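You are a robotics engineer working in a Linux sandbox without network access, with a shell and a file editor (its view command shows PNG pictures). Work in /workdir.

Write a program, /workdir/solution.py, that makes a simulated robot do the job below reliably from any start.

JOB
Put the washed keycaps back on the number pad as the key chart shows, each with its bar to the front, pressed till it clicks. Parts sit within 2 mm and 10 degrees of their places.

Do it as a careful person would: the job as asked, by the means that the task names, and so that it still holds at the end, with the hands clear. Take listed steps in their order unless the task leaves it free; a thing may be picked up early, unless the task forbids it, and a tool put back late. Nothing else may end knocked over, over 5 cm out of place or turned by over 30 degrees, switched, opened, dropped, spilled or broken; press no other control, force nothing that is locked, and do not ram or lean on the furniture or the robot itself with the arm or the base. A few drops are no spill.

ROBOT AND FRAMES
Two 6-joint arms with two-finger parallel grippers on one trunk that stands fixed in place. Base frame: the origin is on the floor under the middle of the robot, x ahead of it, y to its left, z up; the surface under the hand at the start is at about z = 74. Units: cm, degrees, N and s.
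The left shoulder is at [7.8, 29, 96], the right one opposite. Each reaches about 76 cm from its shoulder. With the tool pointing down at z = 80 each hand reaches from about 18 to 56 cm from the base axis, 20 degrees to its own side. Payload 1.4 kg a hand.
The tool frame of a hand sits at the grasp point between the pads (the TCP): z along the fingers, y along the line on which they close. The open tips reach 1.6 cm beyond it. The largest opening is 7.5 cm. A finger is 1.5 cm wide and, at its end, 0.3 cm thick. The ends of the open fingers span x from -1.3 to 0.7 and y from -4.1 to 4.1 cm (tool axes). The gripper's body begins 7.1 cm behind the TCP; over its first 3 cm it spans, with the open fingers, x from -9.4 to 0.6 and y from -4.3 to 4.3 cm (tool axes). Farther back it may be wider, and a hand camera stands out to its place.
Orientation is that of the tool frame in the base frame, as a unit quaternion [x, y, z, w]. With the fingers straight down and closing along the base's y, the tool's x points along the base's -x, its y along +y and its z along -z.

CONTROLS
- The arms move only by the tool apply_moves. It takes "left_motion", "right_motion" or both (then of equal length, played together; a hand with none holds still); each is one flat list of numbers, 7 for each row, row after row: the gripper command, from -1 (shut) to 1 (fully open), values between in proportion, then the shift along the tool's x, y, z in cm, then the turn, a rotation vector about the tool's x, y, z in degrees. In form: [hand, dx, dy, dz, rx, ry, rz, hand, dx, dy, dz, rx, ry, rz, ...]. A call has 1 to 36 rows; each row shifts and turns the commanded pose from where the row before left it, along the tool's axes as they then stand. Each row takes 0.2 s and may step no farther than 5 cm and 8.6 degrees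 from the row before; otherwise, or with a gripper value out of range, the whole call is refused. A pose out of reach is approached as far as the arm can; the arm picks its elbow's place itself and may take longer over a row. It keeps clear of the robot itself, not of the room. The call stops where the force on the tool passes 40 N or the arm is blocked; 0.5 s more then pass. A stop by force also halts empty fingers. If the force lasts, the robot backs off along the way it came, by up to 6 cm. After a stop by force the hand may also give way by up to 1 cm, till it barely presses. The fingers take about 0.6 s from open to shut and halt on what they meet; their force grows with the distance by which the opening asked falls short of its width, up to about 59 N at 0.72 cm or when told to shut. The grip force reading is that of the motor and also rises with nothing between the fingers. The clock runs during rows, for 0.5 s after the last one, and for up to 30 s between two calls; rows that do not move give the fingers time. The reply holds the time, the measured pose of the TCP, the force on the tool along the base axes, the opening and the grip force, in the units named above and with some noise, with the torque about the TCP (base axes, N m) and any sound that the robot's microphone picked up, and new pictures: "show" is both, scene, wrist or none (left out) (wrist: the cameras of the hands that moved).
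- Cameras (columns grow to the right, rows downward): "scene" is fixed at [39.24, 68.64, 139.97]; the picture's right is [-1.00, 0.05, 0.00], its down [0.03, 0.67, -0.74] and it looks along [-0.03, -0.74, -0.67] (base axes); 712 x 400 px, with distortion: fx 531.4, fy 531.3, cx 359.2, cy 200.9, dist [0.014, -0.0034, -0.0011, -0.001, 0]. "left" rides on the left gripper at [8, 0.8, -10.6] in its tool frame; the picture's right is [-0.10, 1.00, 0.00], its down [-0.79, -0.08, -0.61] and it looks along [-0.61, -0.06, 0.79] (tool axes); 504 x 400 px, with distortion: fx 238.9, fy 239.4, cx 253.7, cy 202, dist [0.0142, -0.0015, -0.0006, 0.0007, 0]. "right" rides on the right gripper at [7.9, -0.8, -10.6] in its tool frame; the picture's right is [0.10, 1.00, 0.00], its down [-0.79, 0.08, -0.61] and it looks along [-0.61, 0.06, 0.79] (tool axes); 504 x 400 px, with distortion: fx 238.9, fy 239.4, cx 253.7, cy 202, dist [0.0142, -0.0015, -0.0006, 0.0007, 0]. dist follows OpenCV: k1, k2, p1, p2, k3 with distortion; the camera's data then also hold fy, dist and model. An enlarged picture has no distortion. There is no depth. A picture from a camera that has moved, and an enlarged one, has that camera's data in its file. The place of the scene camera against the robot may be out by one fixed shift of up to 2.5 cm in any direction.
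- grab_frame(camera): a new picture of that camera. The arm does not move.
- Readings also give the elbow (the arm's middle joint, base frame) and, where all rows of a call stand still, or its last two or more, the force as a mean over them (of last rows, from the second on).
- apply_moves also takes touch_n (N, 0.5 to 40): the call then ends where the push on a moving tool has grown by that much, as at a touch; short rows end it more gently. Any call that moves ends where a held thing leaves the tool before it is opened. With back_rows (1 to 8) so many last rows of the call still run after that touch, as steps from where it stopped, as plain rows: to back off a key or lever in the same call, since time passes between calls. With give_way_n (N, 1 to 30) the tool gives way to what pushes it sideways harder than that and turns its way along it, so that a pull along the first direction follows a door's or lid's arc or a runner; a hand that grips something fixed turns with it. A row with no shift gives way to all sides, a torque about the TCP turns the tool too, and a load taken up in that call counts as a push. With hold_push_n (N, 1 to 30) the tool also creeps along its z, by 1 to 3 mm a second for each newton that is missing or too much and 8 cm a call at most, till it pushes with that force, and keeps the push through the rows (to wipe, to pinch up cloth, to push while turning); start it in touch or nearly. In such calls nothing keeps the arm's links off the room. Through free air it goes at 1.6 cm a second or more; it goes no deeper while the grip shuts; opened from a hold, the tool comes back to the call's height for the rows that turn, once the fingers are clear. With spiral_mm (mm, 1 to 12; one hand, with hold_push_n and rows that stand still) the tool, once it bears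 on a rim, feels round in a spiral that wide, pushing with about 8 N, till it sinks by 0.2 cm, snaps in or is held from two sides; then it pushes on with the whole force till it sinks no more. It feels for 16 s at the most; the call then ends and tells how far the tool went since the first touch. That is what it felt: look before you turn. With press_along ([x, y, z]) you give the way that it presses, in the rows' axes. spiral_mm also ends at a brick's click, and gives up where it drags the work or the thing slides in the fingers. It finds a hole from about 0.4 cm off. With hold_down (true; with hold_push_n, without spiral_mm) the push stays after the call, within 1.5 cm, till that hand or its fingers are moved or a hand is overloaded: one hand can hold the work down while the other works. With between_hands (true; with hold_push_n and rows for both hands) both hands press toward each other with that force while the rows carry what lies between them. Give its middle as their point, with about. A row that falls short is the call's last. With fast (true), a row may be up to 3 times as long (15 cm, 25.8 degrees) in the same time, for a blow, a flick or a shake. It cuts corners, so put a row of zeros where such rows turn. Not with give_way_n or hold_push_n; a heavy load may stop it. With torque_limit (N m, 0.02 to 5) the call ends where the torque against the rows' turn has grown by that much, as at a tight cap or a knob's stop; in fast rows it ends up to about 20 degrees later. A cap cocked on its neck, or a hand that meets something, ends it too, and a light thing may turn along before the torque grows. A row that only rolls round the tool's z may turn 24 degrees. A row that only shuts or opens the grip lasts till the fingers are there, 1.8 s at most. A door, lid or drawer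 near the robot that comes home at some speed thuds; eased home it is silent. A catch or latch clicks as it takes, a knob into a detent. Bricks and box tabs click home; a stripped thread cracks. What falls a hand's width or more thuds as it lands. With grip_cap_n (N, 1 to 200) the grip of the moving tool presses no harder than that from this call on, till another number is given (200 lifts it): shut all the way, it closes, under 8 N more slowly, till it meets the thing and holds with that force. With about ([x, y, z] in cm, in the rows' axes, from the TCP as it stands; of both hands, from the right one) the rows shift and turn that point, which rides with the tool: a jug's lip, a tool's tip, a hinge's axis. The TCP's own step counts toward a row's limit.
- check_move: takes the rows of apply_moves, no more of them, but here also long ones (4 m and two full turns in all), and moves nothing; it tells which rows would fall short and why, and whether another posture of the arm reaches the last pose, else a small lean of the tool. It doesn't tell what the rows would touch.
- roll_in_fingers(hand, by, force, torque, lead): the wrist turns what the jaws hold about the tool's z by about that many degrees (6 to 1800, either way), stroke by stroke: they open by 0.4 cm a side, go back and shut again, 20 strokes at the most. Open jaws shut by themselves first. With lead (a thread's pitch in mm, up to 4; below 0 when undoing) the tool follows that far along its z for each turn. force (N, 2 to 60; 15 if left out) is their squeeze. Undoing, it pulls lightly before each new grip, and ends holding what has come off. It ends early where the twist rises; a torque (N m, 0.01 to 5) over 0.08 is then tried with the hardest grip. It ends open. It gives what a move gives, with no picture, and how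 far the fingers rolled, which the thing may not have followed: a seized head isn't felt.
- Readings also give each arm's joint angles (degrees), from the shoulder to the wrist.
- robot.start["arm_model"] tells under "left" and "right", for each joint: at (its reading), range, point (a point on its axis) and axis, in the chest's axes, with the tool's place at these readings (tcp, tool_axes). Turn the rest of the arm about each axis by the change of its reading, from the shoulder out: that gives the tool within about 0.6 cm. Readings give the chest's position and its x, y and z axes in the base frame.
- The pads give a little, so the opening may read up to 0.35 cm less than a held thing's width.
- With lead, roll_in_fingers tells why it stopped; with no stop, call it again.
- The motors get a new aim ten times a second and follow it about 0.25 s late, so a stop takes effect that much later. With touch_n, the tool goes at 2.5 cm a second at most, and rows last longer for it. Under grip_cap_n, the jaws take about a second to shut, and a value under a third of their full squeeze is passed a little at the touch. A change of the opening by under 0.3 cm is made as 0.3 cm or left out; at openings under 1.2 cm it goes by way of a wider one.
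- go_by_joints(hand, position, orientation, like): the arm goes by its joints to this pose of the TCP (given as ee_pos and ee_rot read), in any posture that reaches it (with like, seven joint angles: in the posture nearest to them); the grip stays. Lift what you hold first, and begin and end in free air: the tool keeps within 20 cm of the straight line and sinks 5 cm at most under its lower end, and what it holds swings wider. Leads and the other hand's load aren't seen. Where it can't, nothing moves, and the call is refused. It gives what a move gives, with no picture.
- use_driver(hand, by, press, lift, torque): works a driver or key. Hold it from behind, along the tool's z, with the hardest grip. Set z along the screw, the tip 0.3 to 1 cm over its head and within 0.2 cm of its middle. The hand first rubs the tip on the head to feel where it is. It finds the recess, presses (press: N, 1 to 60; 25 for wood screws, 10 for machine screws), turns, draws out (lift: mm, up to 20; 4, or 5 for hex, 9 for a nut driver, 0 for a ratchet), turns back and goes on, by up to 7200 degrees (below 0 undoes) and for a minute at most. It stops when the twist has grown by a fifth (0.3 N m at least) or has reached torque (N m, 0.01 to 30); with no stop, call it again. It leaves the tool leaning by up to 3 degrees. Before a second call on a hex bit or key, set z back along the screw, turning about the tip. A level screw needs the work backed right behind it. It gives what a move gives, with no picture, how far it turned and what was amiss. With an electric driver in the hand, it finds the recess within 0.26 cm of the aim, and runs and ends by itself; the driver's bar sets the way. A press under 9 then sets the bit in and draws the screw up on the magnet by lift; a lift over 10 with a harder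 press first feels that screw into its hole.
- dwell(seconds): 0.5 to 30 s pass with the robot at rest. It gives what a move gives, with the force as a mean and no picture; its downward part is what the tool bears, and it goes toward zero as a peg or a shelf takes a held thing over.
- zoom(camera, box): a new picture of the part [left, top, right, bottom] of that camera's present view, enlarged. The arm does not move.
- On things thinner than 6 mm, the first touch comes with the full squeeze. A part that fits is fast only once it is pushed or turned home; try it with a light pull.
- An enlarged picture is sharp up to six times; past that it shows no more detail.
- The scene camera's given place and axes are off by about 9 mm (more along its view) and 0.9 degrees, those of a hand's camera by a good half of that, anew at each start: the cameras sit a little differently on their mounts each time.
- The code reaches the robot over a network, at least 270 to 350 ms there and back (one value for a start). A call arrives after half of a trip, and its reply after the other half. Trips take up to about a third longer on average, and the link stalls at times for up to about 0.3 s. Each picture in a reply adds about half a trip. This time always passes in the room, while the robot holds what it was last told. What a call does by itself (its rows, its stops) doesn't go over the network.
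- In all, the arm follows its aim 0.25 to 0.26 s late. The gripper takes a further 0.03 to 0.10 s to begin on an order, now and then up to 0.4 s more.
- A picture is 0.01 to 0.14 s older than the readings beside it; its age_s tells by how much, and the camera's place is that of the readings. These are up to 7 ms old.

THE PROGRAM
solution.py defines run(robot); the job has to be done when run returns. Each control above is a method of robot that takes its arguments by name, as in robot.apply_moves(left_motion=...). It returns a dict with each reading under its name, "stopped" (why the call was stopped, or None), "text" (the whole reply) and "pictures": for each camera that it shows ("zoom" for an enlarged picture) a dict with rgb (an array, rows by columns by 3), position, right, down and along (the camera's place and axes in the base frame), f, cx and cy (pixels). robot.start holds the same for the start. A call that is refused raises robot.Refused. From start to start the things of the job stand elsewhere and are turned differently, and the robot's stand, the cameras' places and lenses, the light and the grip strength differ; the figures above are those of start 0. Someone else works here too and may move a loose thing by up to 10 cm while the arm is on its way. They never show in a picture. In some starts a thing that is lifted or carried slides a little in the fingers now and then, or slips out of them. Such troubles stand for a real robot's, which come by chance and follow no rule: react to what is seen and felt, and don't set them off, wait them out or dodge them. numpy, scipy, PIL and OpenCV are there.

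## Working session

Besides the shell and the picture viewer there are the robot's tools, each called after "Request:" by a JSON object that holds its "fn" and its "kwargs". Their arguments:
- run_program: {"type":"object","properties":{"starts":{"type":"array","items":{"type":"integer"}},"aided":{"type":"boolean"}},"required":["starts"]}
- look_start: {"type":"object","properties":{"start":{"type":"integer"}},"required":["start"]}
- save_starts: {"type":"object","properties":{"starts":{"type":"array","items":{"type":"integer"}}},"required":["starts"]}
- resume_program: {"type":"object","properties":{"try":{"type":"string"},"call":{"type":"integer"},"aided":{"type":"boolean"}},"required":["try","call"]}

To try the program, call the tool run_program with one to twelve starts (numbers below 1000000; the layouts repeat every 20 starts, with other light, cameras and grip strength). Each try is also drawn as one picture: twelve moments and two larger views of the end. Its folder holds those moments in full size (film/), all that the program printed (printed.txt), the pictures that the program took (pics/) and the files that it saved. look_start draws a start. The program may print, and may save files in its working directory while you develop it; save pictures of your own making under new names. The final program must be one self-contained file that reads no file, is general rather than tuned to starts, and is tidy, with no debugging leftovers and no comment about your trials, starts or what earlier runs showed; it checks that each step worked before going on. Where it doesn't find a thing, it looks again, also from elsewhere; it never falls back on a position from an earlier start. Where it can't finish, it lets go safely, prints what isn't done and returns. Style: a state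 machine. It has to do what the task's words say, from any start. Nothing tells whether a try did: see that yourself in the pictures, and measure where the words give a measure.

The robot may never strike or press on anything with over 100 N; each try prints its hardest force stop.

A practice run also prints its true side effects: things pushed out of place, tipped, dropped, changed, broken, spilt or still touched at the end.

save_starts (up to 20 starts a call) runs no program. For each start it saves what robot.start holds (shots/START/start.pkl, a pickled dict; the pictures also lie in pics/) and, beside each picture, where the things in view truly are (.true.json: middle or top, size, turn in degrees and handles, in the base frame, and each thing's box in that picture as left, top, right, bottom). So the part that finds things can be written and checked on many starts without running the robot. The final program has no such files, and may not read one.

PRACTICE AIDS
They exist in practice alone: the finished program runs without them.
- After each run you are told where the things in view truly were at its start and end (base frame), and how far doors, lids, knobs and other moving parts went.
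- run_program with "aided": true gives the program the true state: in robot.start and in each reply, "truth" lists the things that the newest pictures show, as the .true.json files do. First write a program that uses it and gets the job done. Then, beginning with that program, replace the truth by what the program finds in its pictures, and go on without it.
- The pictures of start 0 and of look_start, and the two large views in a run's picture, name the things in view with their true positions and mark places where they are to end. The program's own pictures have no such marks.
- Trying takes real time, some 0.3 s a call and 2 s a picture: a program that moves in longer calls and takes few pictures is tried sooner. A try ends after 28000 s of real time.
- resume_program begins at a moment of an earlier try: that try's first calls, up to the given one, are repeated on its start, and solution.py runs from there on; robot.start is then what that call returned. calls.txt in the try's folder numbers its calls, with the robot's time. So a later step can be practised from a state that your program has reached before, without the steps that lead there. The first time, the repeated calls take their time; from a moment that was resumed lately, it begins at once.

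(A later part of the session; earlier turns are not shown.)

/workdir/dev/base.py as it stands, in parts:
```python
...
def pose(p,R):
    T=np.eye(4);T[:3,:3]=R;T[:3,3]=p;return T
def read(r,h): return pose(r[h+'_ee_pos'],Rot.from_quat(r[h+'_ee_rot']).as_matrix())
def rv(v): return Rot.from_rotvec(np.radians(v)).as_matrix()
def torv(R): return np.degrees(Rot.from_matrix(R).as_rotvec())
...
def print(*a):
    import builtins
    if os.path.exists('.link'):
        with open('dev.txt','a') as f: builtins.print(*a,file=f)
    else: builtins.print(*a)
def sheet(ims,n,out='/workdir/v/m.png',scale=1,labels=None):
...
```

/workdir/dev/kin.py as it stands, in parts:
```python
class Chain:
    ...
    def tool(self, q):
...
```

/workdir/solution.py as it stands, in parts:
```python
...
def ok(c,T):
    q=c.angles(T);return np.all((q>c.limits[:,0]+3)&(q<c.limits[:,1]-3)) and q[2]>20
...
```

View /workdir/v/m.png

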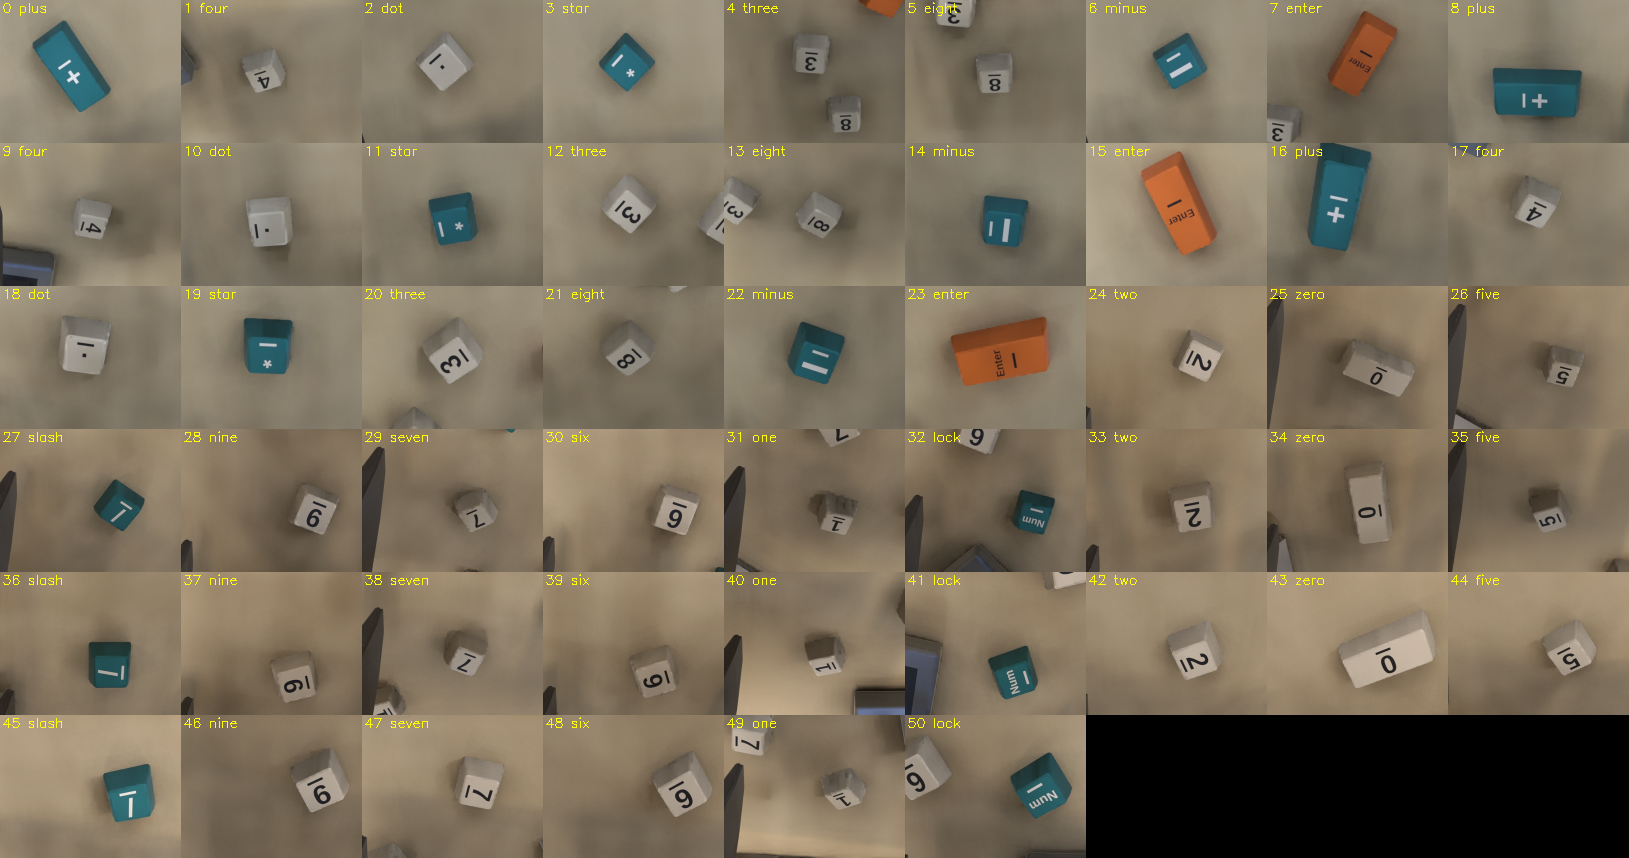

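```bash
cd /workdir; cat > /tmp/t.py <<'E'
exec(open('dev/base.py').read())
import glob
log=pickle.load(open(glob.glob('runs/004*/log.pkl')[0],'rb'))
E=[e for e in log if e['kind']=='pad']
sheet([e['z']['rgb'] for e in E],7,scale=0.5,labels=range(len(E)))
E
python3 /tmp/t.py; awk '{print $1,$3,$4,$5,$6,$7,$8,$9,$10,$11,$12,$13,$14,$15,$16,$17,$18,$19,$20,$21,$22,$23}' runs/004*/dev.txt | tail -36 | cut -c1-130 | sed -n '1~3p'
```

```text
left 108.1 cmd [26. 42. 96.] err [ 0.16 0.23 -0.06] [ 1.26 -0.344 0.229] F [-2.8, -1.5, -1.9] op 7.5 None
right 115.6 cmd [ 50.945 -13.48 79. ] err [0.215 0.01 0.03 ] [ 0.153 -0.206 -0.139] F [-5.6, -1.6, 0.3] op
right 123.7 cmd [47.654 -8.251 79. ] err [0.266 0.361 0.53 ] [ 0.604 -1.377 0.68 ] F [-6.2, -4.0, 1.0] op
right 132.0 cmd [38.864 0.223 79. ] err [0.236 0.217 0.62 ] [ 0.793 -0.677 -0.059] F [-2.3, -2.8, -0.5] op 7.5
right 140.3 cmd [ 53.677 -15.967 79. ] err [-0.017 -0.173 -0.12 ] [-0.021 -0.161 -0.45 ] F [-3.9, -1.1, -0.4] op
right 149.5 cmd [50.812 -9.375 79. ] err [-0.142 0.235 0.15 ] [ 0.216 -0.42 -0.103] F [-6.4, -3.2, 0.2] op 7.5
right 158.2 cmd [39.336 2.882 79. ] err [ 0.434 0.288 -0.09 ] [ 0.981 -0.097 -0.045] F [0.8, 0.8, 0.4] op
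right 169.3 cmd [ 54.7 -12.1 79. ] err [-0.01 -0.29 -0.11] [-0.111 0.295 0.029] F [-2.0, -0.2, -1.1] op 7.5 None
right 177.5 cmd [52.124 -6.782 79. ] err [0.246 0.222 0.61 ] [ 0.623 -1.232 0.746] F [-6.9, -2.9, -0.1] op 7.5
right 185.5 cmd [41.583 0.642 79. ] err [ 0.127 0.008 -0.42 ] [-0.526 0.488 -0.694] F [4.4, 4.8, -0.8] op 7.5
right 197.1 cmd [46.184 3.093 79. ] err [-0.044 -0.543 -0.94 ] [-1.317 0.698 -0.863] F [6.5, 4.8, -0.8] op 7.5 None
right 208.2 cmd [45.412 2.458 81. ] err [1.458 1.602 1.25 ] [ -4.417 -7.48 156.778] F [-3.4, -2.1, 0.5] op 7.5
```

View /workdir/v/m.png

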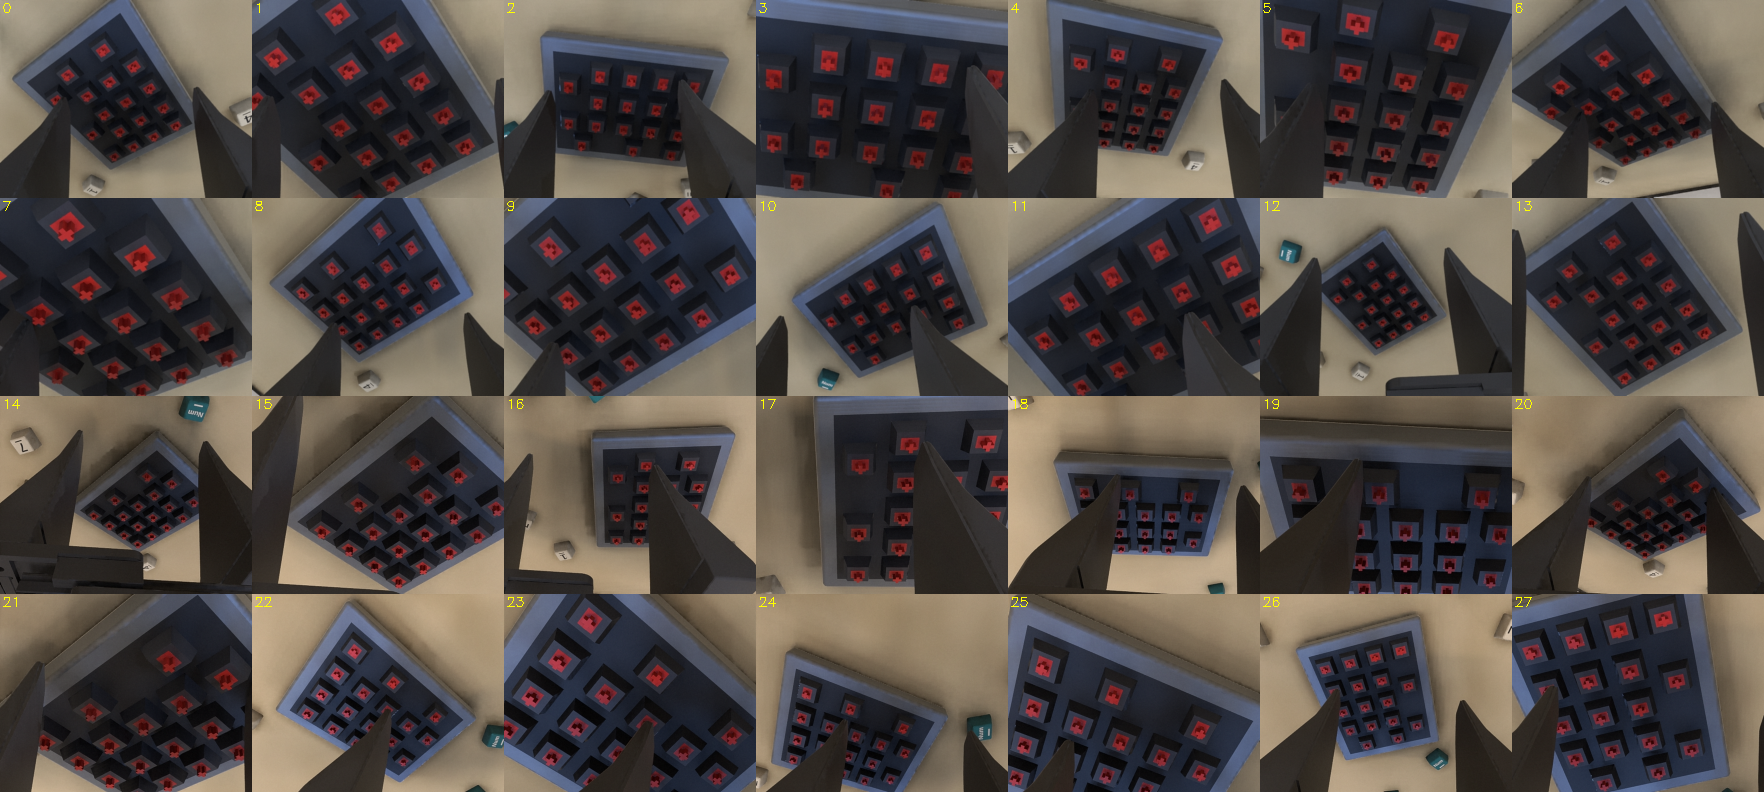

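```bash
cd /workdir; cat > dev/vis0.py <<'E'
exec(open('/workdir/dev/base.py').read());exec(open('/workdir/dev/kin.py').read())
import glob
from scipy.optimize import least_squares
PITCH=1.905
KEYS={'lock':(0,0),'slash':(1,0),'star':(2,0),'minus':(3,0),'seven':(0,1),'eight':(1,1),'nine':(2,1),'plus':(3,1.5),'four':(0,2),'five':(1,2),'six':(2,2),'one':(0,3),'two':(1,3),'three':(2,3),'enter':(3,3.5),'zero':(.5,4),'dot':(2,4)}
SPOT={k:np.array([(c-1.5)*PITCH,(2-r)*PITCH]) for k,(c,r) in KEYS.items()}
GRID=np.array(list(SPOT.values()))
inv=np.linalg.inv
def app(T,P): return P@T[:3,:3].T+T[:3,3]
def twist(x): return pose(x[:3],Rot.from_rotvec(x[3:6]).as_matrix())
class View:
    def __init__(s,p):
        s.f=p['f'];s.c=np.array([p['cx'],p['cy']]);s.rgb=p['rgb']
        s.K=np.array([[s.f,0,s.c[0]],[0,s.f,s.c[1]],[0,0,1]])
        if 'dist' in p:
            K=s.K.copy();K[1,1]=p['fy'];s.rgb=cv2.undistort(s.rgb,K,np.array(p['dist'],float),None,s.K)
        s.img=s.rgb.astype(np.float32)
        s.T=pose(p['position'],Rot.from_matrix(np.array([p['right'],p['down'],p['along']]).T).as_matrix())
    def px(s,X): return X[...,:2]/X[...,2:]*s.f+s.c
    def ray(s,uv): return np.concatenate([(uv-s.c)/s.f,np.ones(uv.shape[:-1]+(1,))],-1)
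    def ground(s,uv,z):
        d=s.ray(uv)@s.T[:3,:3].T;return s.T[:3,3]+d*((z-s.T[2,3])/d[...,2:])
def measure(v,uv,n,w,R):
    """w: (N,3) colour weights, signed along n; all-zero row = any edge"""
    k=np.arange(-R-2,R+2.01,0.5);t=np.stack([-n[:,1],n[:,0]],1)
    prof=0
    for o in (-1.5,-.5,.5,1.5):
        g=(uv[:,None]+k[None,:,None]*n[:,None]+o*t[:,None]).astype(np.float32)
        prof=prof+cv2.remap(v.img,g[...,0],g[...,1],cv2.INTER_CUBIC,borderMode=cv2.BORDER_REPLICATE)/4
    d=(prof[:,4:]-prof[:,:-4])+(prof[:,3:-1]-prof[:,1:-3]);k=k[2:-2]
    any_=~w.any(1)
    dc=d-d.mean(2,keepdims=True)
    s=np.where(any_[:,None],np.sqrt(d.mean(2)**2+6*(dc**2).mean(2)),np.einsum('nkc,nc->nk',d,w))
    peak=(s[:,1:-1]>=s[:,:-2])&(s[:,1:-1]>s[:,2:])
    sc=np.where(peak,s[:,1:-1],0)*np.exp(-.5*(k[1:-1]/(R*.8))**2)
    i=sc.argmax(1)+1;a=np.arange(len(i))
    l,m,r=s[a,i-1],s[a,i],s[a,i+1]
    off=k[i]+0.5*np.clip(.5*(l-r)/np.minimum(l-2*m+r,-1e-6),-1,1)
    return off,np.where(sc.max(1)>0,m,0)
def ring(hx,hy,r,z,n=4):
    a=np.linspace(0,np.pi/2,n)
    return np.concatenate([np.c_[sx*(hx-r)+r*np.cos(a+k*np.pi/2),sy*(hy-r)+r*np.sin(a+k*np.pi/2),a*0+z] for k,(sx,sy) in enumerate([(1,1),(-1,1),(-1,-1),(1,-1)])])
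def red_blobs(v):
    i=cv2.GaussianBlur(v.img,(0,0),0.8)+6
    red=np.log(i[...,0]/np.maximum(i[...,1],i[...,2]));m=(red>0.4)&(i[...,1]<1.35*i[...,2])
    n,l,st,c=cv2.connectedComponentsWithStats(m.astype(np.uint8))
    H,W=m.shape;a=st[1:,4];ok=(a>=4)&(st[1:,0]>0)&(st[1:,1]>0)&(st[1:,0]+st[1:,2]<W)&(st[1:,1]+st[1:,3]<H)
    if ok.sum()<3:return c[:0]
    ok&=a>0.35*np.median(a[ok])
    return c[1:][ok]
def pad_init(v,guess=None):
    uv=red_blobs(v);xy=v.ground(uv,75.3)[:,:2];best=(-1,)
    mid=np.argsort(np.linalg.norm(xy-np.median(xy,0),axis=1))[:2]
    for yaw in (np.arange(0,360,4) if guess is None else guess+np.arange(-10,11,2)):
      for sc in (.85,1,1.15):
        G=GRID@rv([0,0,yaw])[:2,:2].T*sc
        for i in mid:
            D=np.linalg.norm((G[None,:,None]-G[:,None,None]+xy[i])-xy[None,None],axis=3)
            s=np.exp(-(D.min(1)/.45)**2).sum(1);j=s.argmax()
            if s[j]>best[0]:best=(s[j],D[j].argmin(0),D[j].min(0))
    _,idx,d=best;ok=d<.7
    for it in range(3):
        _,r,t=cv2.solvePnP(np.c_[GRID,GRID[:,0]*0+1.25][idx[ok]],uv[ok],v.K,None,flags=cv2.SOLVEPNP_SQPNP)
        T=pose(t[:,0],cv2.Rodrigues(r)[0]);D=np.linalg.norm(v.px(app(T,np.c_[GRID,GRID[:,0]*0+1.25]))[:,None]-uv,axis=2)
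        idx=D.argmin(0);ok=D.min(0)<.25*v.f/t[2,0]
    return T,ok.sum(),len(ok)
def draw(v,T,P,col=(0,255,0),im=None,s=2):
    if im is None: im=cv2.resize(np.clip(v.img*1.5,0,255).astype(np.uint8),None,fx=s,fy=s,interpolation=cv2.INTER_CUBIC)
    for u in (v.px(app(T,P))+.5)*s-.5:
        if np.abs(u).max()<5000: cv2.circle(im,tuple(np.round(u*16).astype(int)),10,col,-1,cv2.LINE_AA,4)
    return im
E
cat > /tmp/t.py <<'E'
exec(open('dev/vis0.py').read())
np.set_printoptions(precision=2)
log=pickle.load(open(glob.glob('runs/004*/log.pkl')[0],'rb'))
PAD=pose([48.5,5,74],rv([0,0,-90]))
for i,e in enumerate([e for e in log if e['kind']=='pad'][::2]):
    v=View(e['z']);T,a,b=pad_init(v,-90)
    cam=PAD@inv(T);tool=read(e['r'],e['h']);true=cam@inv(v.T)@tool
    print(i,e['h'],a,b,'tool',tool[:3,3],'err',true[:3,3]-tool[:3,3],torv(true[:3,:3]@tool[:3,:3].T))
log=pickle.load(open('runs/003_start13/log.pkl','rb'))
PAD=pose([48.5,0,74],rv([0,0,-90]))
for i,e in enumerate([e for e in log if e['kind']=='step' and 'z' in e]):
    v=View(e['z']);T,a,b=pad_init(v,-90)
    cam=PAD@inv(T);tool=read(e['r'],'left');true=cam@inv(v.T)@tool
    print(i,a,b,'tool',tool[:3,3],'err',true[:3,3]-tool[:3,3],torv(true[:3,:3]@tool[:3,:3].T))
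E
python3 /tmp/t.py
```

```text
0 left 17 17 tool [47.24  5.96 79.54] err [ 0.66  0.57 -1.12] [0.87 1.51 1.51]
1 left 16 16 tool [47.34  6.08 78.29] err [ 0.37  0.61 -1.16] [1.57 1.79 1.52]
2 left 15 15 tool [46.32  5.9  78.24] err [ 0.46  0.63 -1.19] [0.91 1.78 0.98]
3 left 17 17 tool [48.75  5.3  77.69] err [ 0.5   0.76 -1.32] [0.83 2.01 1.36]
4 left 17 17 tool [47.15  5.87 81.  ] err [ 0.47  0.75 -1.14] [1.14 1.69 1.14]
5 left 15 15 tool [46.59  6.48 80.32] err [ 0.16  0.72 -1.22] [1.95 1.89 1.54]
6 left 17 17 tool [42.79  8.5  84.06] err [ 0.58  0.34 -0.99] [1.06 1.61 1.12]
7 right 17 17 tool [42.61 -0.02 79.54] err [ 0.73 -1.43 -0.53] [-3.66  0.74  0.11]
8 right 10 10 tool [43.84  1.37 79.19] err [-0.13 -1.37 -0.69] [-3.6   1.58  0.48]
9 right 14 14 tool [46.14  2.55 78.06] err [ 0.92 -1.49 -0.82] [-4.21  1.25  0.08]
10 right 16 16 tool [46.87  3.58 77.71] err [ 0.33 -1.66 -0.92] [-3.79  1.51  0.44]
11 right 15 15 tool [45.19  2.19 79.98] err [ 1.07 -0.82 -0.75] [-3.56  0.37  0.45]
12 right 14 14 tool [46.87  4.06 82.25] err [-0.57 -2.41 -2.73] [-6.51  3.39  0.59]
13 right 16 16 tool [50.23  4.09 82.13] err [ 0.43 -0.3  -0.96] [-3.17  0.74  0.85]
0 13 13 tool [48.43  4.84 80.35] err [-1.49 -0.1   0.04] [-1.72 -3.32  1.75]
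1 14 14 tool [49.02  5.24 80.3 ] err [-1.47 -0.13  0.03] [-1.8  -3.35  1.7 ]
2 12 12 tool [49.58  5.65 80.27] err [-1.47 -0.12  0.  ] [-1.95 -3.67  1.7 ]
3 11 11 tool [49.93  6.08 80.3 ] err [-1.48 -0.13  0.02] [-1.76 -3.43  1.7 ]
4 9 9 tool [50.26  6.78 80.08] err [-1.5  -0.14  0.06] [-1.57 -3.56  1.7 ]
5 7 7 tool [50.63  7.26 79.98] err [-1.47 -0.14  0.03] [-1.66 -3.62  1.71]
6 7 7 tool [50.54  7.02 80.06] err [-1.33  0.08  0.02] [-1.69 -3.58  2.  ]
7 8 8 tool [50.31  6.79 80.03] err [-1.31 -1.77  0.03] [-1.64 -3.57  1.98]
8 9 9 tool [49.95  6.38 79.81] err [-1.31  0.11  0.01] [-1.44 -3.68  1.95]
9 10 10 tool [49.41  6.02 79.48] err [-1.31  0.12 -0.01] [-1.44 -3.49  2.02]
10 12 12 tool [48.98  5.35 79.4 ] err [-1.27  0.16 -0.02] [-1.52 -3.4   2.01]
11 13 13 tool [48.52  4.89 79.32] err [-1.31  0.14 -0.03] [-1.63 -3.38  1.96]
12 14 14 tool [48.26  4.54 79.38] err [-1.29  0.15 -0.01] [-1.49 -3.37  1.99]
13 15 15 tool [47.94  3.94 79.43] err [-1.29  0.18 -0.02] [-1.58 -3.36  2.05]
14 17 17 tool [47.48  3.63 79.57] err [-1.29  0.18 -0.05] [-1.76 -3.44  2.1 ]
15 17 17 tool [47.13  3.05 79.8 ] err [-1.3   0.19 -0.06] [-1.67 -3.35  2.07]
16 17 17 tool [47.15  3.12 79.75] err [-1.42  0.03 -0.04] [-1.74 -3.29  1.89]
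17 17 17 tool [47.48  3.44 79.85] err [-1.47 -0.08 -0.03] [-1.83 -3.3   1.8 ]
18 17 17 tool [47.98  3.69 80.12] err [-1.5 -0.1 -0. ] [-1.88 -3.28  1.77]
19 15 15 tool [48.47  4.12 80.34] err [-1.48 -0.08  0.01] [-1.9  -3.2   1.69]
20 14 14 tool [48.95  4.59 80.54] err [-1.5  -0.08 -0.03] [-2.19 -3.74  1.87]
21 14 14 tool [49.3   5.1  80.38] err [-1.5  -0.12  0.06] [-1.81 -3.38  1.7 ]
22 12 12 tool [49.56  5.64 80.32] err [-1.49 -0.11 -0.02] [-1.9  -3.68  1.73]
```

```bash
cd /workdir; cat >> dev/vis0.py <<'E'
def planes(V):
    from scipy.spatial import ConvexHull
    return ConvexHull(V).equations
def hidden(eye,P,bodies):
    out=np.zeros(len(P),bool)
    for E in bodies:
        a=P@E[:,:3].T+E[:,3];b=(eye@E[:,:3].T+E[:,3])-a
        with np.errstate(all='ignore'): t=-a/b
        lo=np.where(b<0,t,0).max(1);hi=np.where(b>0,t,1).min(1)
        out|=np.maximum(lo,0)+1e-4<np.minimum(hi,1)
    return out
def seg_samples(v,T,V,segs,step=4):
    uv=v.px(app(T,V));S=[]
    for i,j,k in segs:
        L=np.linalg.norm(uv[i]-uv[j]);n=int((L-3)//step)
        for l in (np.arange(n)-(n-1)/2)*step/max(L,1e-6)+.5:S.append((i,j,l,k))
    S=np.array(S).reshape(-1,4);return S[:,0].astype(int),S[:,1].astype(int),S[:,2],S[:,3].astype(int)
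def sil(v,T,V,off,k):
    uv=v.px(app(T,V));h=cv2.convexHull(uv.astype(np.float32),returnPoints=False,clockwise=True)[:,0]
    return [(a+off,b+off,k) for a,b in zip(h,np.roll(h,-1))]
def geom(v,T,V,i,j,l):
    a=v.px(app(T,V[i]));b=v.px(app(T,V[j]));P=V[i]+(V[j]-V[i])*l[:,None]
    t=(b-a)/np.linalg.norm(b-a,axis=1)[:,None]
    return P,v.px(app(T,P)),np.stack([t[:,1],-t[:,0]],1)   # n points inside for CCW (seen from the eye) loops
def rect(hx,hy,z): return np.array([[hx,hy,z],[-hx,hy,z],[-hx,-hy,z],[hx,-hy,z]])
def loop(off,n,k): return [(off+i,off+(i+1)%n,k) for i in range(n)]
E
cat > dev/ba_pad.py <<'E'
exec(open('/workdir/dev/vis0.py').read())
D0=dict(W=4.71,L=5.66,h=.7,b=.1,rc=.15,zb=0.,pw=3.95,pl=4.9,zp=.7,sx=.35,sy=.28,zs=1.13,a=.2,t=.06,hx=.55,zh=1.1,bias=0.)
names=list(D0);x=np.array(list(D0.values()))
def model(x):
    d=dict(zip(names,x));a,t=d['a'],d['t']
    cr=np.array([[a,t],[t,t],[t,a],[-t,a],[-t,t],[-a,t],[-a,-t],[-t,-t],[-t,-a],[t,-a],[t,-t],[a,-t]])
    V=[ring(d['W'],d['L'],d['rc'],d['zb']),ring(d['W'],d['L'],d['rc'],d['h']-d['b']),ring(d['W']-d['b'],d['L']-d['b'],.05,d['h']),rect(d['pw'],d['pl'],d['zp'])]
    for g in GRID:
        o=np.r_[g,0];V+=[rect(d['sx'],d['sy'],d['zs'])+o,np.c_[cr,np.full(12,1.5)]+o,rect(d['hx'],d['hx'],d['zh'])+o]
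    return np.concatenate(V)
Wt=np.array([[0,0,0],[-.33,-.33,-.33],[1,0,0],[1,0,0],[.33,.33,.33]])
def observe(v,T,x,R):
    V=model(x);d=dict(zip(names,x))
    segs=sil(v,T,V[:48],0,0)+loop(48,4,1)
    for k in range(17):segs+=loop(52+20*k,4,2)+loop(56+20*k,12,3)+loop(68+20*k,4,4)
    i,j,l,k=seg_samples(v,T,V,segs,3);P,uv,n=geom(v,T,V,i,j,l)
    eye=inv(T)[:3,3];B=[];C=[]
    for g in GRID:
        o=np.r_[g,0];B.append(planes(np.r_[rect(.75,.75,d['zp']+.01),rect(.6,.6,d['zh']-.02)]+o));C.append(planes(np.r_[rect(.26,.26,1.0),rect(.26,.26,1.49)]+o))
    ok=~hidden(eye,P,B)&~(hidden(eye,P,C)&(k!=3))&(uv.min(1)>6)&(uv[:,0]<498)&(uv[:,1]<390)
    tool=inv(T)@inv(v.T)@v.tool
    for s in (1,-1):
        F=np.array([[a,s*(3.75+b),c] for a,b,c in [(1.3,-.6,2.2),(1.3,.8,2.2),(-2,-.6,2.2),(-2,.8,2.2),(1.3,-.6,-6),(1.3,2.5,-6),(-8,-.6,-6),(-8,2.5,-6)]]);ok&=~hidden(eye,P,[planes(app(tool,F))])
    i,j,l,k,uv,n=[q[ok] for q in (i,j,l,k,uv,n)]
    off,st=measure(v,uv,n,Wt[k],R);ok=st>6
    return [q[ok] for q in (i,j,l,k,uv+n*off[:,None],n)]
log=pickle.load(open(glob.glob('runs/004*/log.pkl')[0],'rb'));VS=[]
for e in [e for e in log if e['kind']=='pad']:
    v=View(e['z']);v.tool=read(e['r'],e['h'])
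    if len(VS)%2==0:T,a,b=pad_init(v,-90)
    else:T=VS[-1][1]
    VS.append([v,T])
def res(v,T,V,o,x):
    i,j,l,k,m,n=o;P=V[i]+(V[j]-V[i])*l[:,None];return ((v.px(app(T,P))-m)*n).sum(1)+x[-1]*np.array([0,1,-1,-1,-1])[k]
for it,R in enumerate([12,12,10,8,8,6,5,4,3,3,3,3]):
    n=len(x);N=n+6*len(VS);H=np.zeros((N,N));g=np.zeros(N);V=model(x);dV=[model(x+1e-4*e) for e in np.eye(n)];allr=[];allk=[]
    for q,(v,T) in enumerate(VS):
        o=observe(v,T,x,max(2,int(R*v.f/800)));r=res(v,T,V,o,x)
        J=np.array([res(v,T,dV[a],o,x+1e-4*np.eye(n)[a])-r for a in range(n)]+[res(v,T@twist(1e-4*e),V,o,x)-r for e in np.eye(6)]).T/1e-4
        w=1/(1+(r/(R/3 if it<8 else .5))**2);ix=np.r_[:n,n+6*q:n+6*q+6];H[np.ix_(ix,ix)]+=J.T@(J*w[:,None]);g[ix]+=J.T@(w*r);allr+=list(r);allk+=list(o[3])
    H[:n,:n]+=np.eye(n)*3000;H[n-1,n-1]+=1e6*(it<7);dx=-np.linalg.solve(H,g);x+=dx[:n]
    for q in range(len(VS)):VS[q][1]=VS[q][1]@twist(dx[n+6*q:n+6*q+6])
    allr=np.array(allr);allk=np.array(allk)
print({k:round(float(a),3) for k,a in zip(names,x)},[round(np.median(np.abs(allr[allk==k])),2) for k in range(5)])
ims=[]
for q in (3,7,8,19):
    v,T=VS[q];i,j,l,k,m,n=observe(v,T,x,3);V=model(x);ims.append(draw(v,T,V[i]+(V[j]-V[i])*l[:,None]))
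sheet(ims,2,scale=.9)
E
time python3 dev/ba_pad.py
```

```text
{'W': 4.673, 'L': 5.625, 'h': 0.516, 'b': 0.136, 'rc': 0.194, 'zb': -0.71, 'pw': 3.903, 'pl': 4.854, 'zp': 0.545, 'sx': 0.349, 'sy': 0.269, 'zs': 1.143, 'a': 0.206, 't': 0.071, 'hx': 0.522, 'zh': 1.134, 'bias': 0.17} [np.float64(0.16), np.float64(0.06), np.float64(0.12), np.float64(0.13), np.float64(0.08)]
real	0m10.503s
user	0m10.385s
sys	0m0.295s
```

View /workdir/v/m.png

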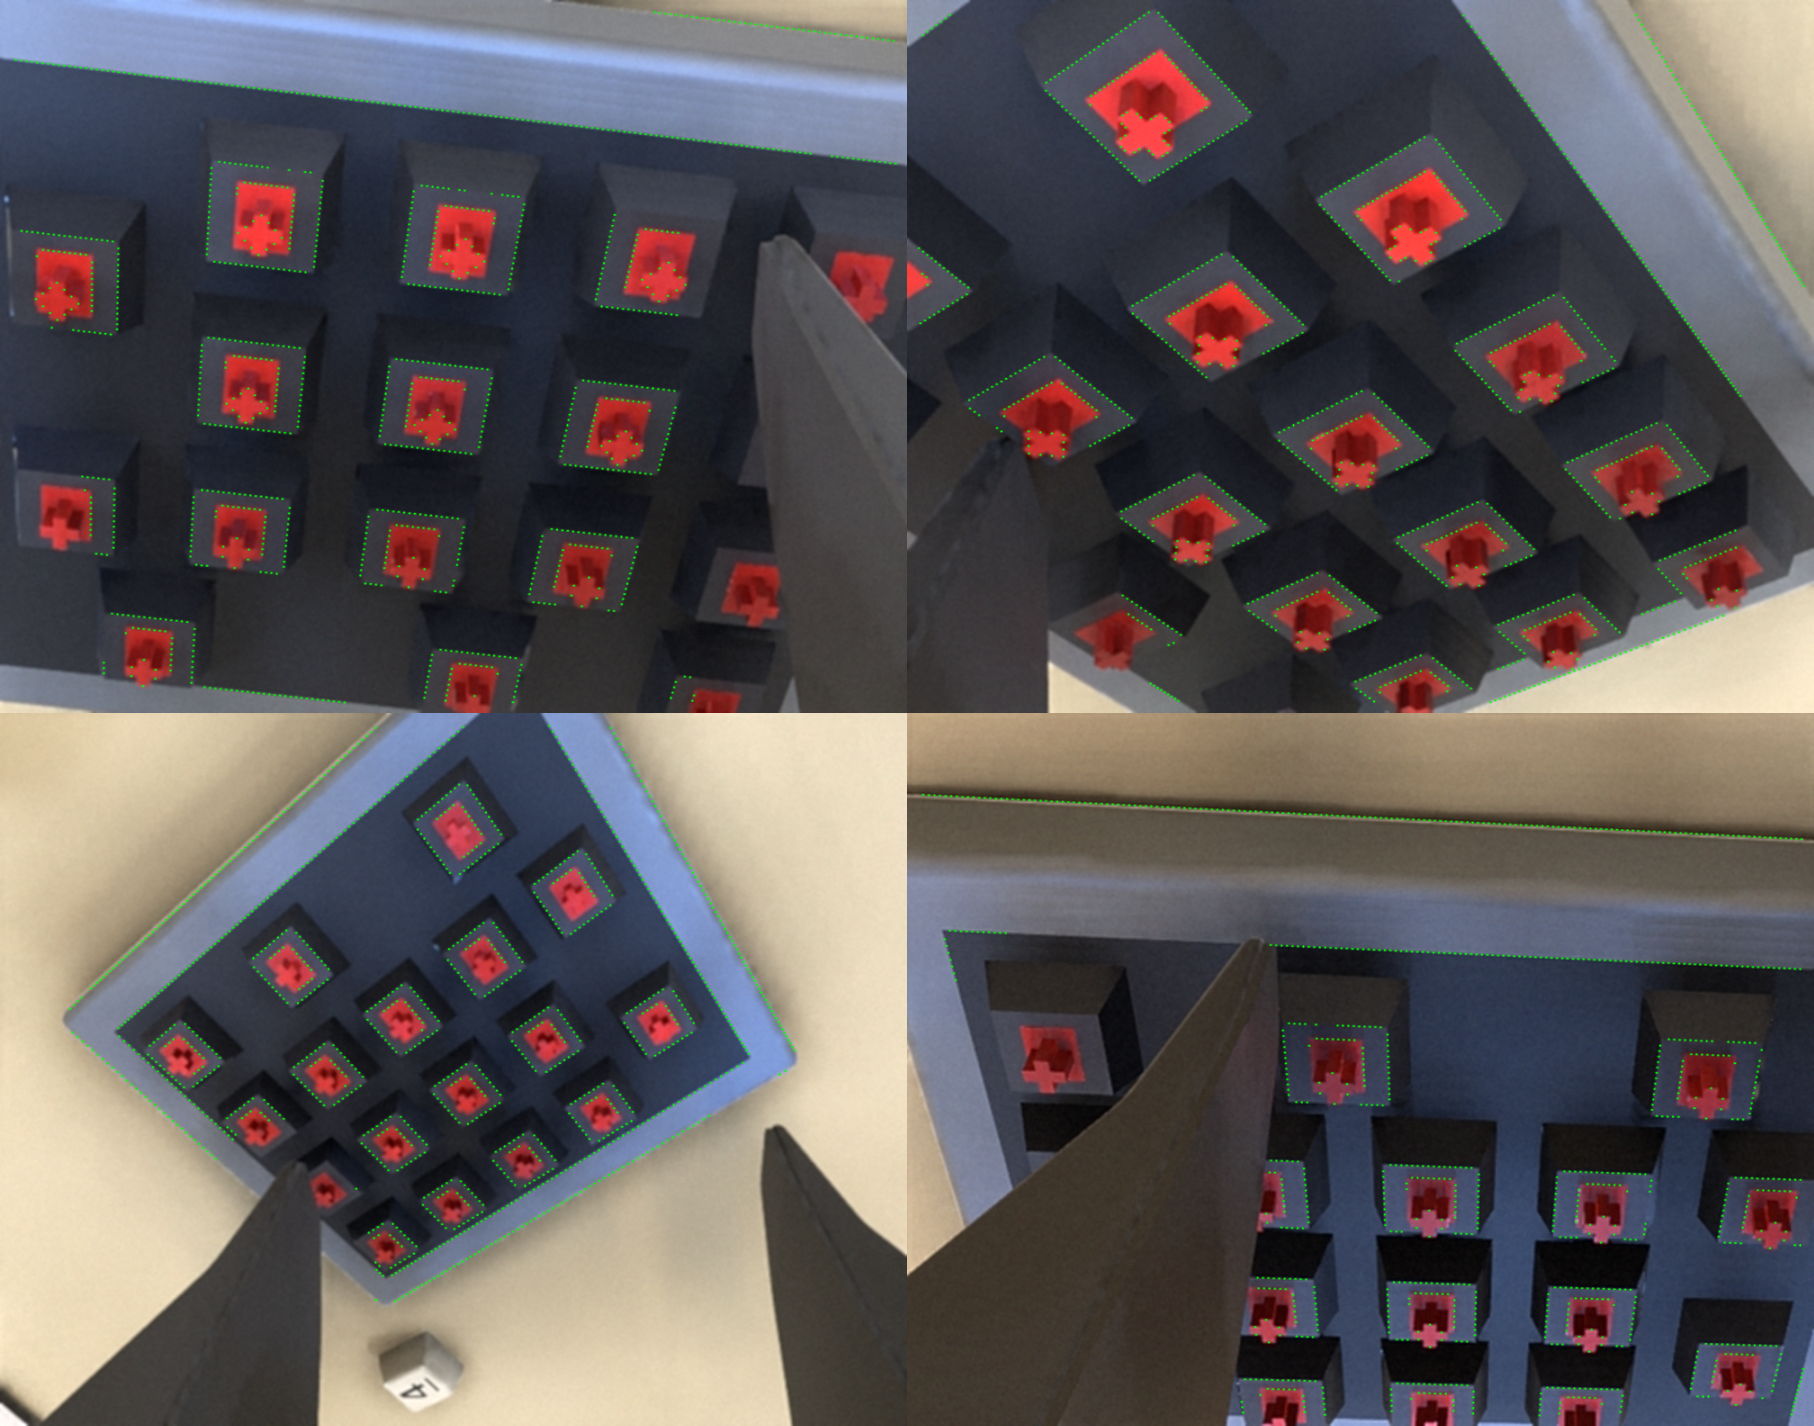

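```bash
cd /workdir; cat > dev/ba_cap.py <<'E'
exec(open('/workdir/dev/vis0.py').read())
D0=dict(hb=.9,rb=.1,ht=.66,rt=.1,h=1.06,bz=.06,bx=.06,ex=.9525,cy=0.,hty=.66,bias=0.)
names=list(D0);x=np.array(list(D0.values()))
def ext(n): return np.array({'plus':(0,1),'enter':(0,1),'zero':(1,0)}.get(n,(0,0)))
def model(x,n):
    d=dict(zip(names,x));ex,ey=ext(n)*d['ex']
    return np.concatenate([ring(d['hb']+ex,d['hb']+ey,d['rb'],0),ring(d['ht']+ex,d['hty']+ey,d['rt'],d['h']-d['bz'])+[0,d['cy'],0],ring(d['ht']+ex-d['bx'],d['hty']+ey-d['bx'],max(.02,d['rt']-d['bx']),d['h'])+[0,d['cy'],0]])
def observe(v,T,x,R):
    V=model(x,v.name);i,j,l,k=seg_samples(v,T,V,sil(v,T,V,0,0),2);P,uv,n=geom(v,T,V,i,j,l)
    off,st=measure(v,uv,n,np.zeros((len(uv),3)),R);ok=(st>4)&(uv.min(1)>5)&(uv[:,0]<498)
    return [q[ok] for q in (i,j,l,k,uv+n*off[:,None],n)]
def res(v,T,V,o,x):
    i,j,l,k,m,n=o;P=V[i]+(V[j]-V[i])*l[:,None];return ((v.px(app(T,P))-m)*n).sum(1)
log=pickle.load(open(glob.glob('runs/004*/log.pkl')[0],'rb'));VS=[]
ERR={'left':([.5,.62,-.45],[1.1,1.75,1.3]),'right':([.55,-1.4,0.],[-3.75,1.1,.3])}
for e in [e for e in log if e['kind']=='cap']:
    v=View(e['z']);v.name=e['name'];tool=read(e['r'],e['h']);dp,dr=ERR[e['h']]
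    v.T=pose(tool[:3,3]+dp,rv(dr)@tool[:3,:3])@inv(tool)@v.T
    g=cv2.GaussianBlur(v.img,(0,0),1.5);gx=cv2.Sobel(g,-1,1,0);gy=cv2.Sobel(g,-1,0,1)
    def mag(a):m=a.mean(2);return m,a-m[...,None]
    best=(-1,)
    for yaw in ([e['yaw']] if e['yaw'] is not None else range(-180,0,4)):
      for dz in (-.6,0,.6):
        T=inv(v.T)@pose([*e['P'][:2],74+dz],rv([0,0,yaw]));V=model(x,v.name)
        i,j,l,k=seg_samples(v,T,V,sil(v,T,V,0,0),5);P,uv,n=geom(v,T,V,i,j,l)
        S=np.zeros((81,81))
        for u,m in zip(uv,n):
            yy=np.clip(int(u[1])+np.arange(-120,121,3),0,395);xx=np.clip(int(u[0])+np.arange(-120,121,3),0,503)
            a,b=mag(gx[np.ix_(yy,xx)]*m[0]+gy[np.ix_(yy,xx)]*m[1]);S+=np.minimum(np.sqrt(a*a+6*(b*b).mean(2)),25)/len(uv)
        q=np.unravel_index(S.argmax(),S.shape)
        if S.max()>best[0]:
            T2=T.copy();T2[:2,3]+=(np.array(q[::-1])-40)*3*T[2,3]/v.f;best=(S.max(),T2)
    VS.append([v,best[1]])
for it,R in enumerate([12,10,8,8,6,5,4,3,3,3,3,3,3,3]):
    n=len(x);N=n+6*len(VS);H=np.zeros((N,N));g=np.zeros(N);rr=[]
    for q,(v,T) in enumerate(VS):
        V=model(x,v.name);o=observe(v,T,x,R);r=res(v,T,V,o,x)
        teal=v.name in('lock','slash','star','minus','plus','enter')
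        J=np.array([(res(v,T,model(x+1e-4*np.eye(n)[a],v.name),o,x)-r)*teal for a in range(n)]+[res(v,T@twist(1e-4*e),V,o,x)-r for e in np.eye(6)]).T/1e-4
        w=1/(1+(r/(R/3 if it<8 else .6))**2);ix=np.r_[:n,n+6*q:n+6*q+6];H[np.ix_(ix,ix)]+=J.T@(J*w[:,None]);g[ix]+=J.T@(w*r);rr.append(np.median(abs(r)))
        up=(v.T@T)[2,:3];k=n+6*q+3;wt=3e4 if it<5 else 3e3
        H[k,k]+=wt;H[k+1,k+1]+=wt;g[k]+=wt*up[1];g[k+1]+=-wt*up[0]
    H[:n,:n]+=np.eye(n)*300;H[0,0]+=1e9*(it<7);H[7,7]+=1e9;dx=-np.linalg.solve(H,g);x+=dx[:n]
    for q in range(len(VS)):VS[q][1]=VS[q][1]@twist(dx[n+6*q:n+6*q+6])
print({k:round(float(a),3) for k,a in zip(names,x)},np.round(rr,2))
print(np.round([(v.T@T)[2,3]-74 for v,T in VS],2))
print(np.round([np.degrees(np.arccos((v.T@T)[2,2])) for v,T in VS],1))
def rectify(v,T,h,s=100,half=.8):
    a=(np.arange(int(2*half*s))+.5)/s-half;X,Y=np.meshgrid(a,-a);uv=v.px(app(T,np.stack([X,Y,X*0+h],-1))).astype(np.float32)
    return cv2.remap(v.rgb,uv[...,0],uv[...,1],cv2.INTER_CUBIC)
o=sorted(VS,key=lambda q:q[0].name)
sheet([np.clip(rectify(v,T,x[4],80,.9)*1.4,0,255).astype(np.uint8) for v,T in o],12)
pickle.dump([(v.name,dict(rgb=v.rgb,f=v.f,cx=v.c[0],cy=v.c[1],position=v.T[:3,3],right=v.T[:3,0],down=v.T[:3,1],along=v.T[:3,2]),T) for v,T in VS],open('dev/capviews.pkl','wb'))
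E
time python3 dev/ba_cap.py
```

```text
{'hb': 0.912, 'rb': 0.021, 'ht': 0.686, 'rt': 0.067, 'h': 1.108, 'bz': 0.012, 'bx': 0.06, 'ex': 0.952, 'cy': -0.001, 'hty': 0.682, 'bias': 0.0} [0.04 0.16 0.09 0.06 0.11 0.12 0.08 0.08 0.07 0.23 0.1  0.08 0.11 0.18 0.13 0.26 0.09 0.15 0.13 0.12 0.14 0.26 0.07 0.1  0.13 0.14 0.21 0.04 0.09 0.15 0.13 0.17 0.05 0.15 0.29 0.29 0.07 0.11 0.17
 0.14 0.83 0.07 0.42 0.27 0.11 0.08 0.1  0.36 0.08 0.21 0.06]
[-0.36 -0.42 -0.29 -0.5  -0.53 -0.39 -0.49 -0.47 -0.26 -0.3  -0.29 -0.46 -0.24 -0.4  -0.51 -0.24 -0.3  -0.35 -0.3  -0.49 -0.36 -0.34 -0.43 -0.38 -0.63 -0.56 -0.47 -0.58 -0.45 -0.5  -0.37 -0.18 -0.57
 -0.5  -1.46 -0.56 -0.43 -0.46 -0.51 -0.37 -0.16 -0.37  0.83  1.86 -0.25 -0.35 -0.27 -0.21 -0.23 -0.02 -0.19]
[0.8 1.2 0.3 0.8 0.7 1.2 0.6 1.3 2.  1.1 0.8 0.5 0.2 0.6 1.6 2.8 0.5 0.7 0.4 0.9 2.  1.2 1.1 3.1 1.6 1.  1.6 0.5 1.  0.3 0.5 1.1 0.7 2.3 2.1 0.4 0.8 0.9 0.9 0.9 2.1 1.  0.9 2.1 1.4 1.6 0.5 2.8 0.6
 0.7 0.2]
real	0m48.368s
user	0m48.035s
sys	0m0.415s
```

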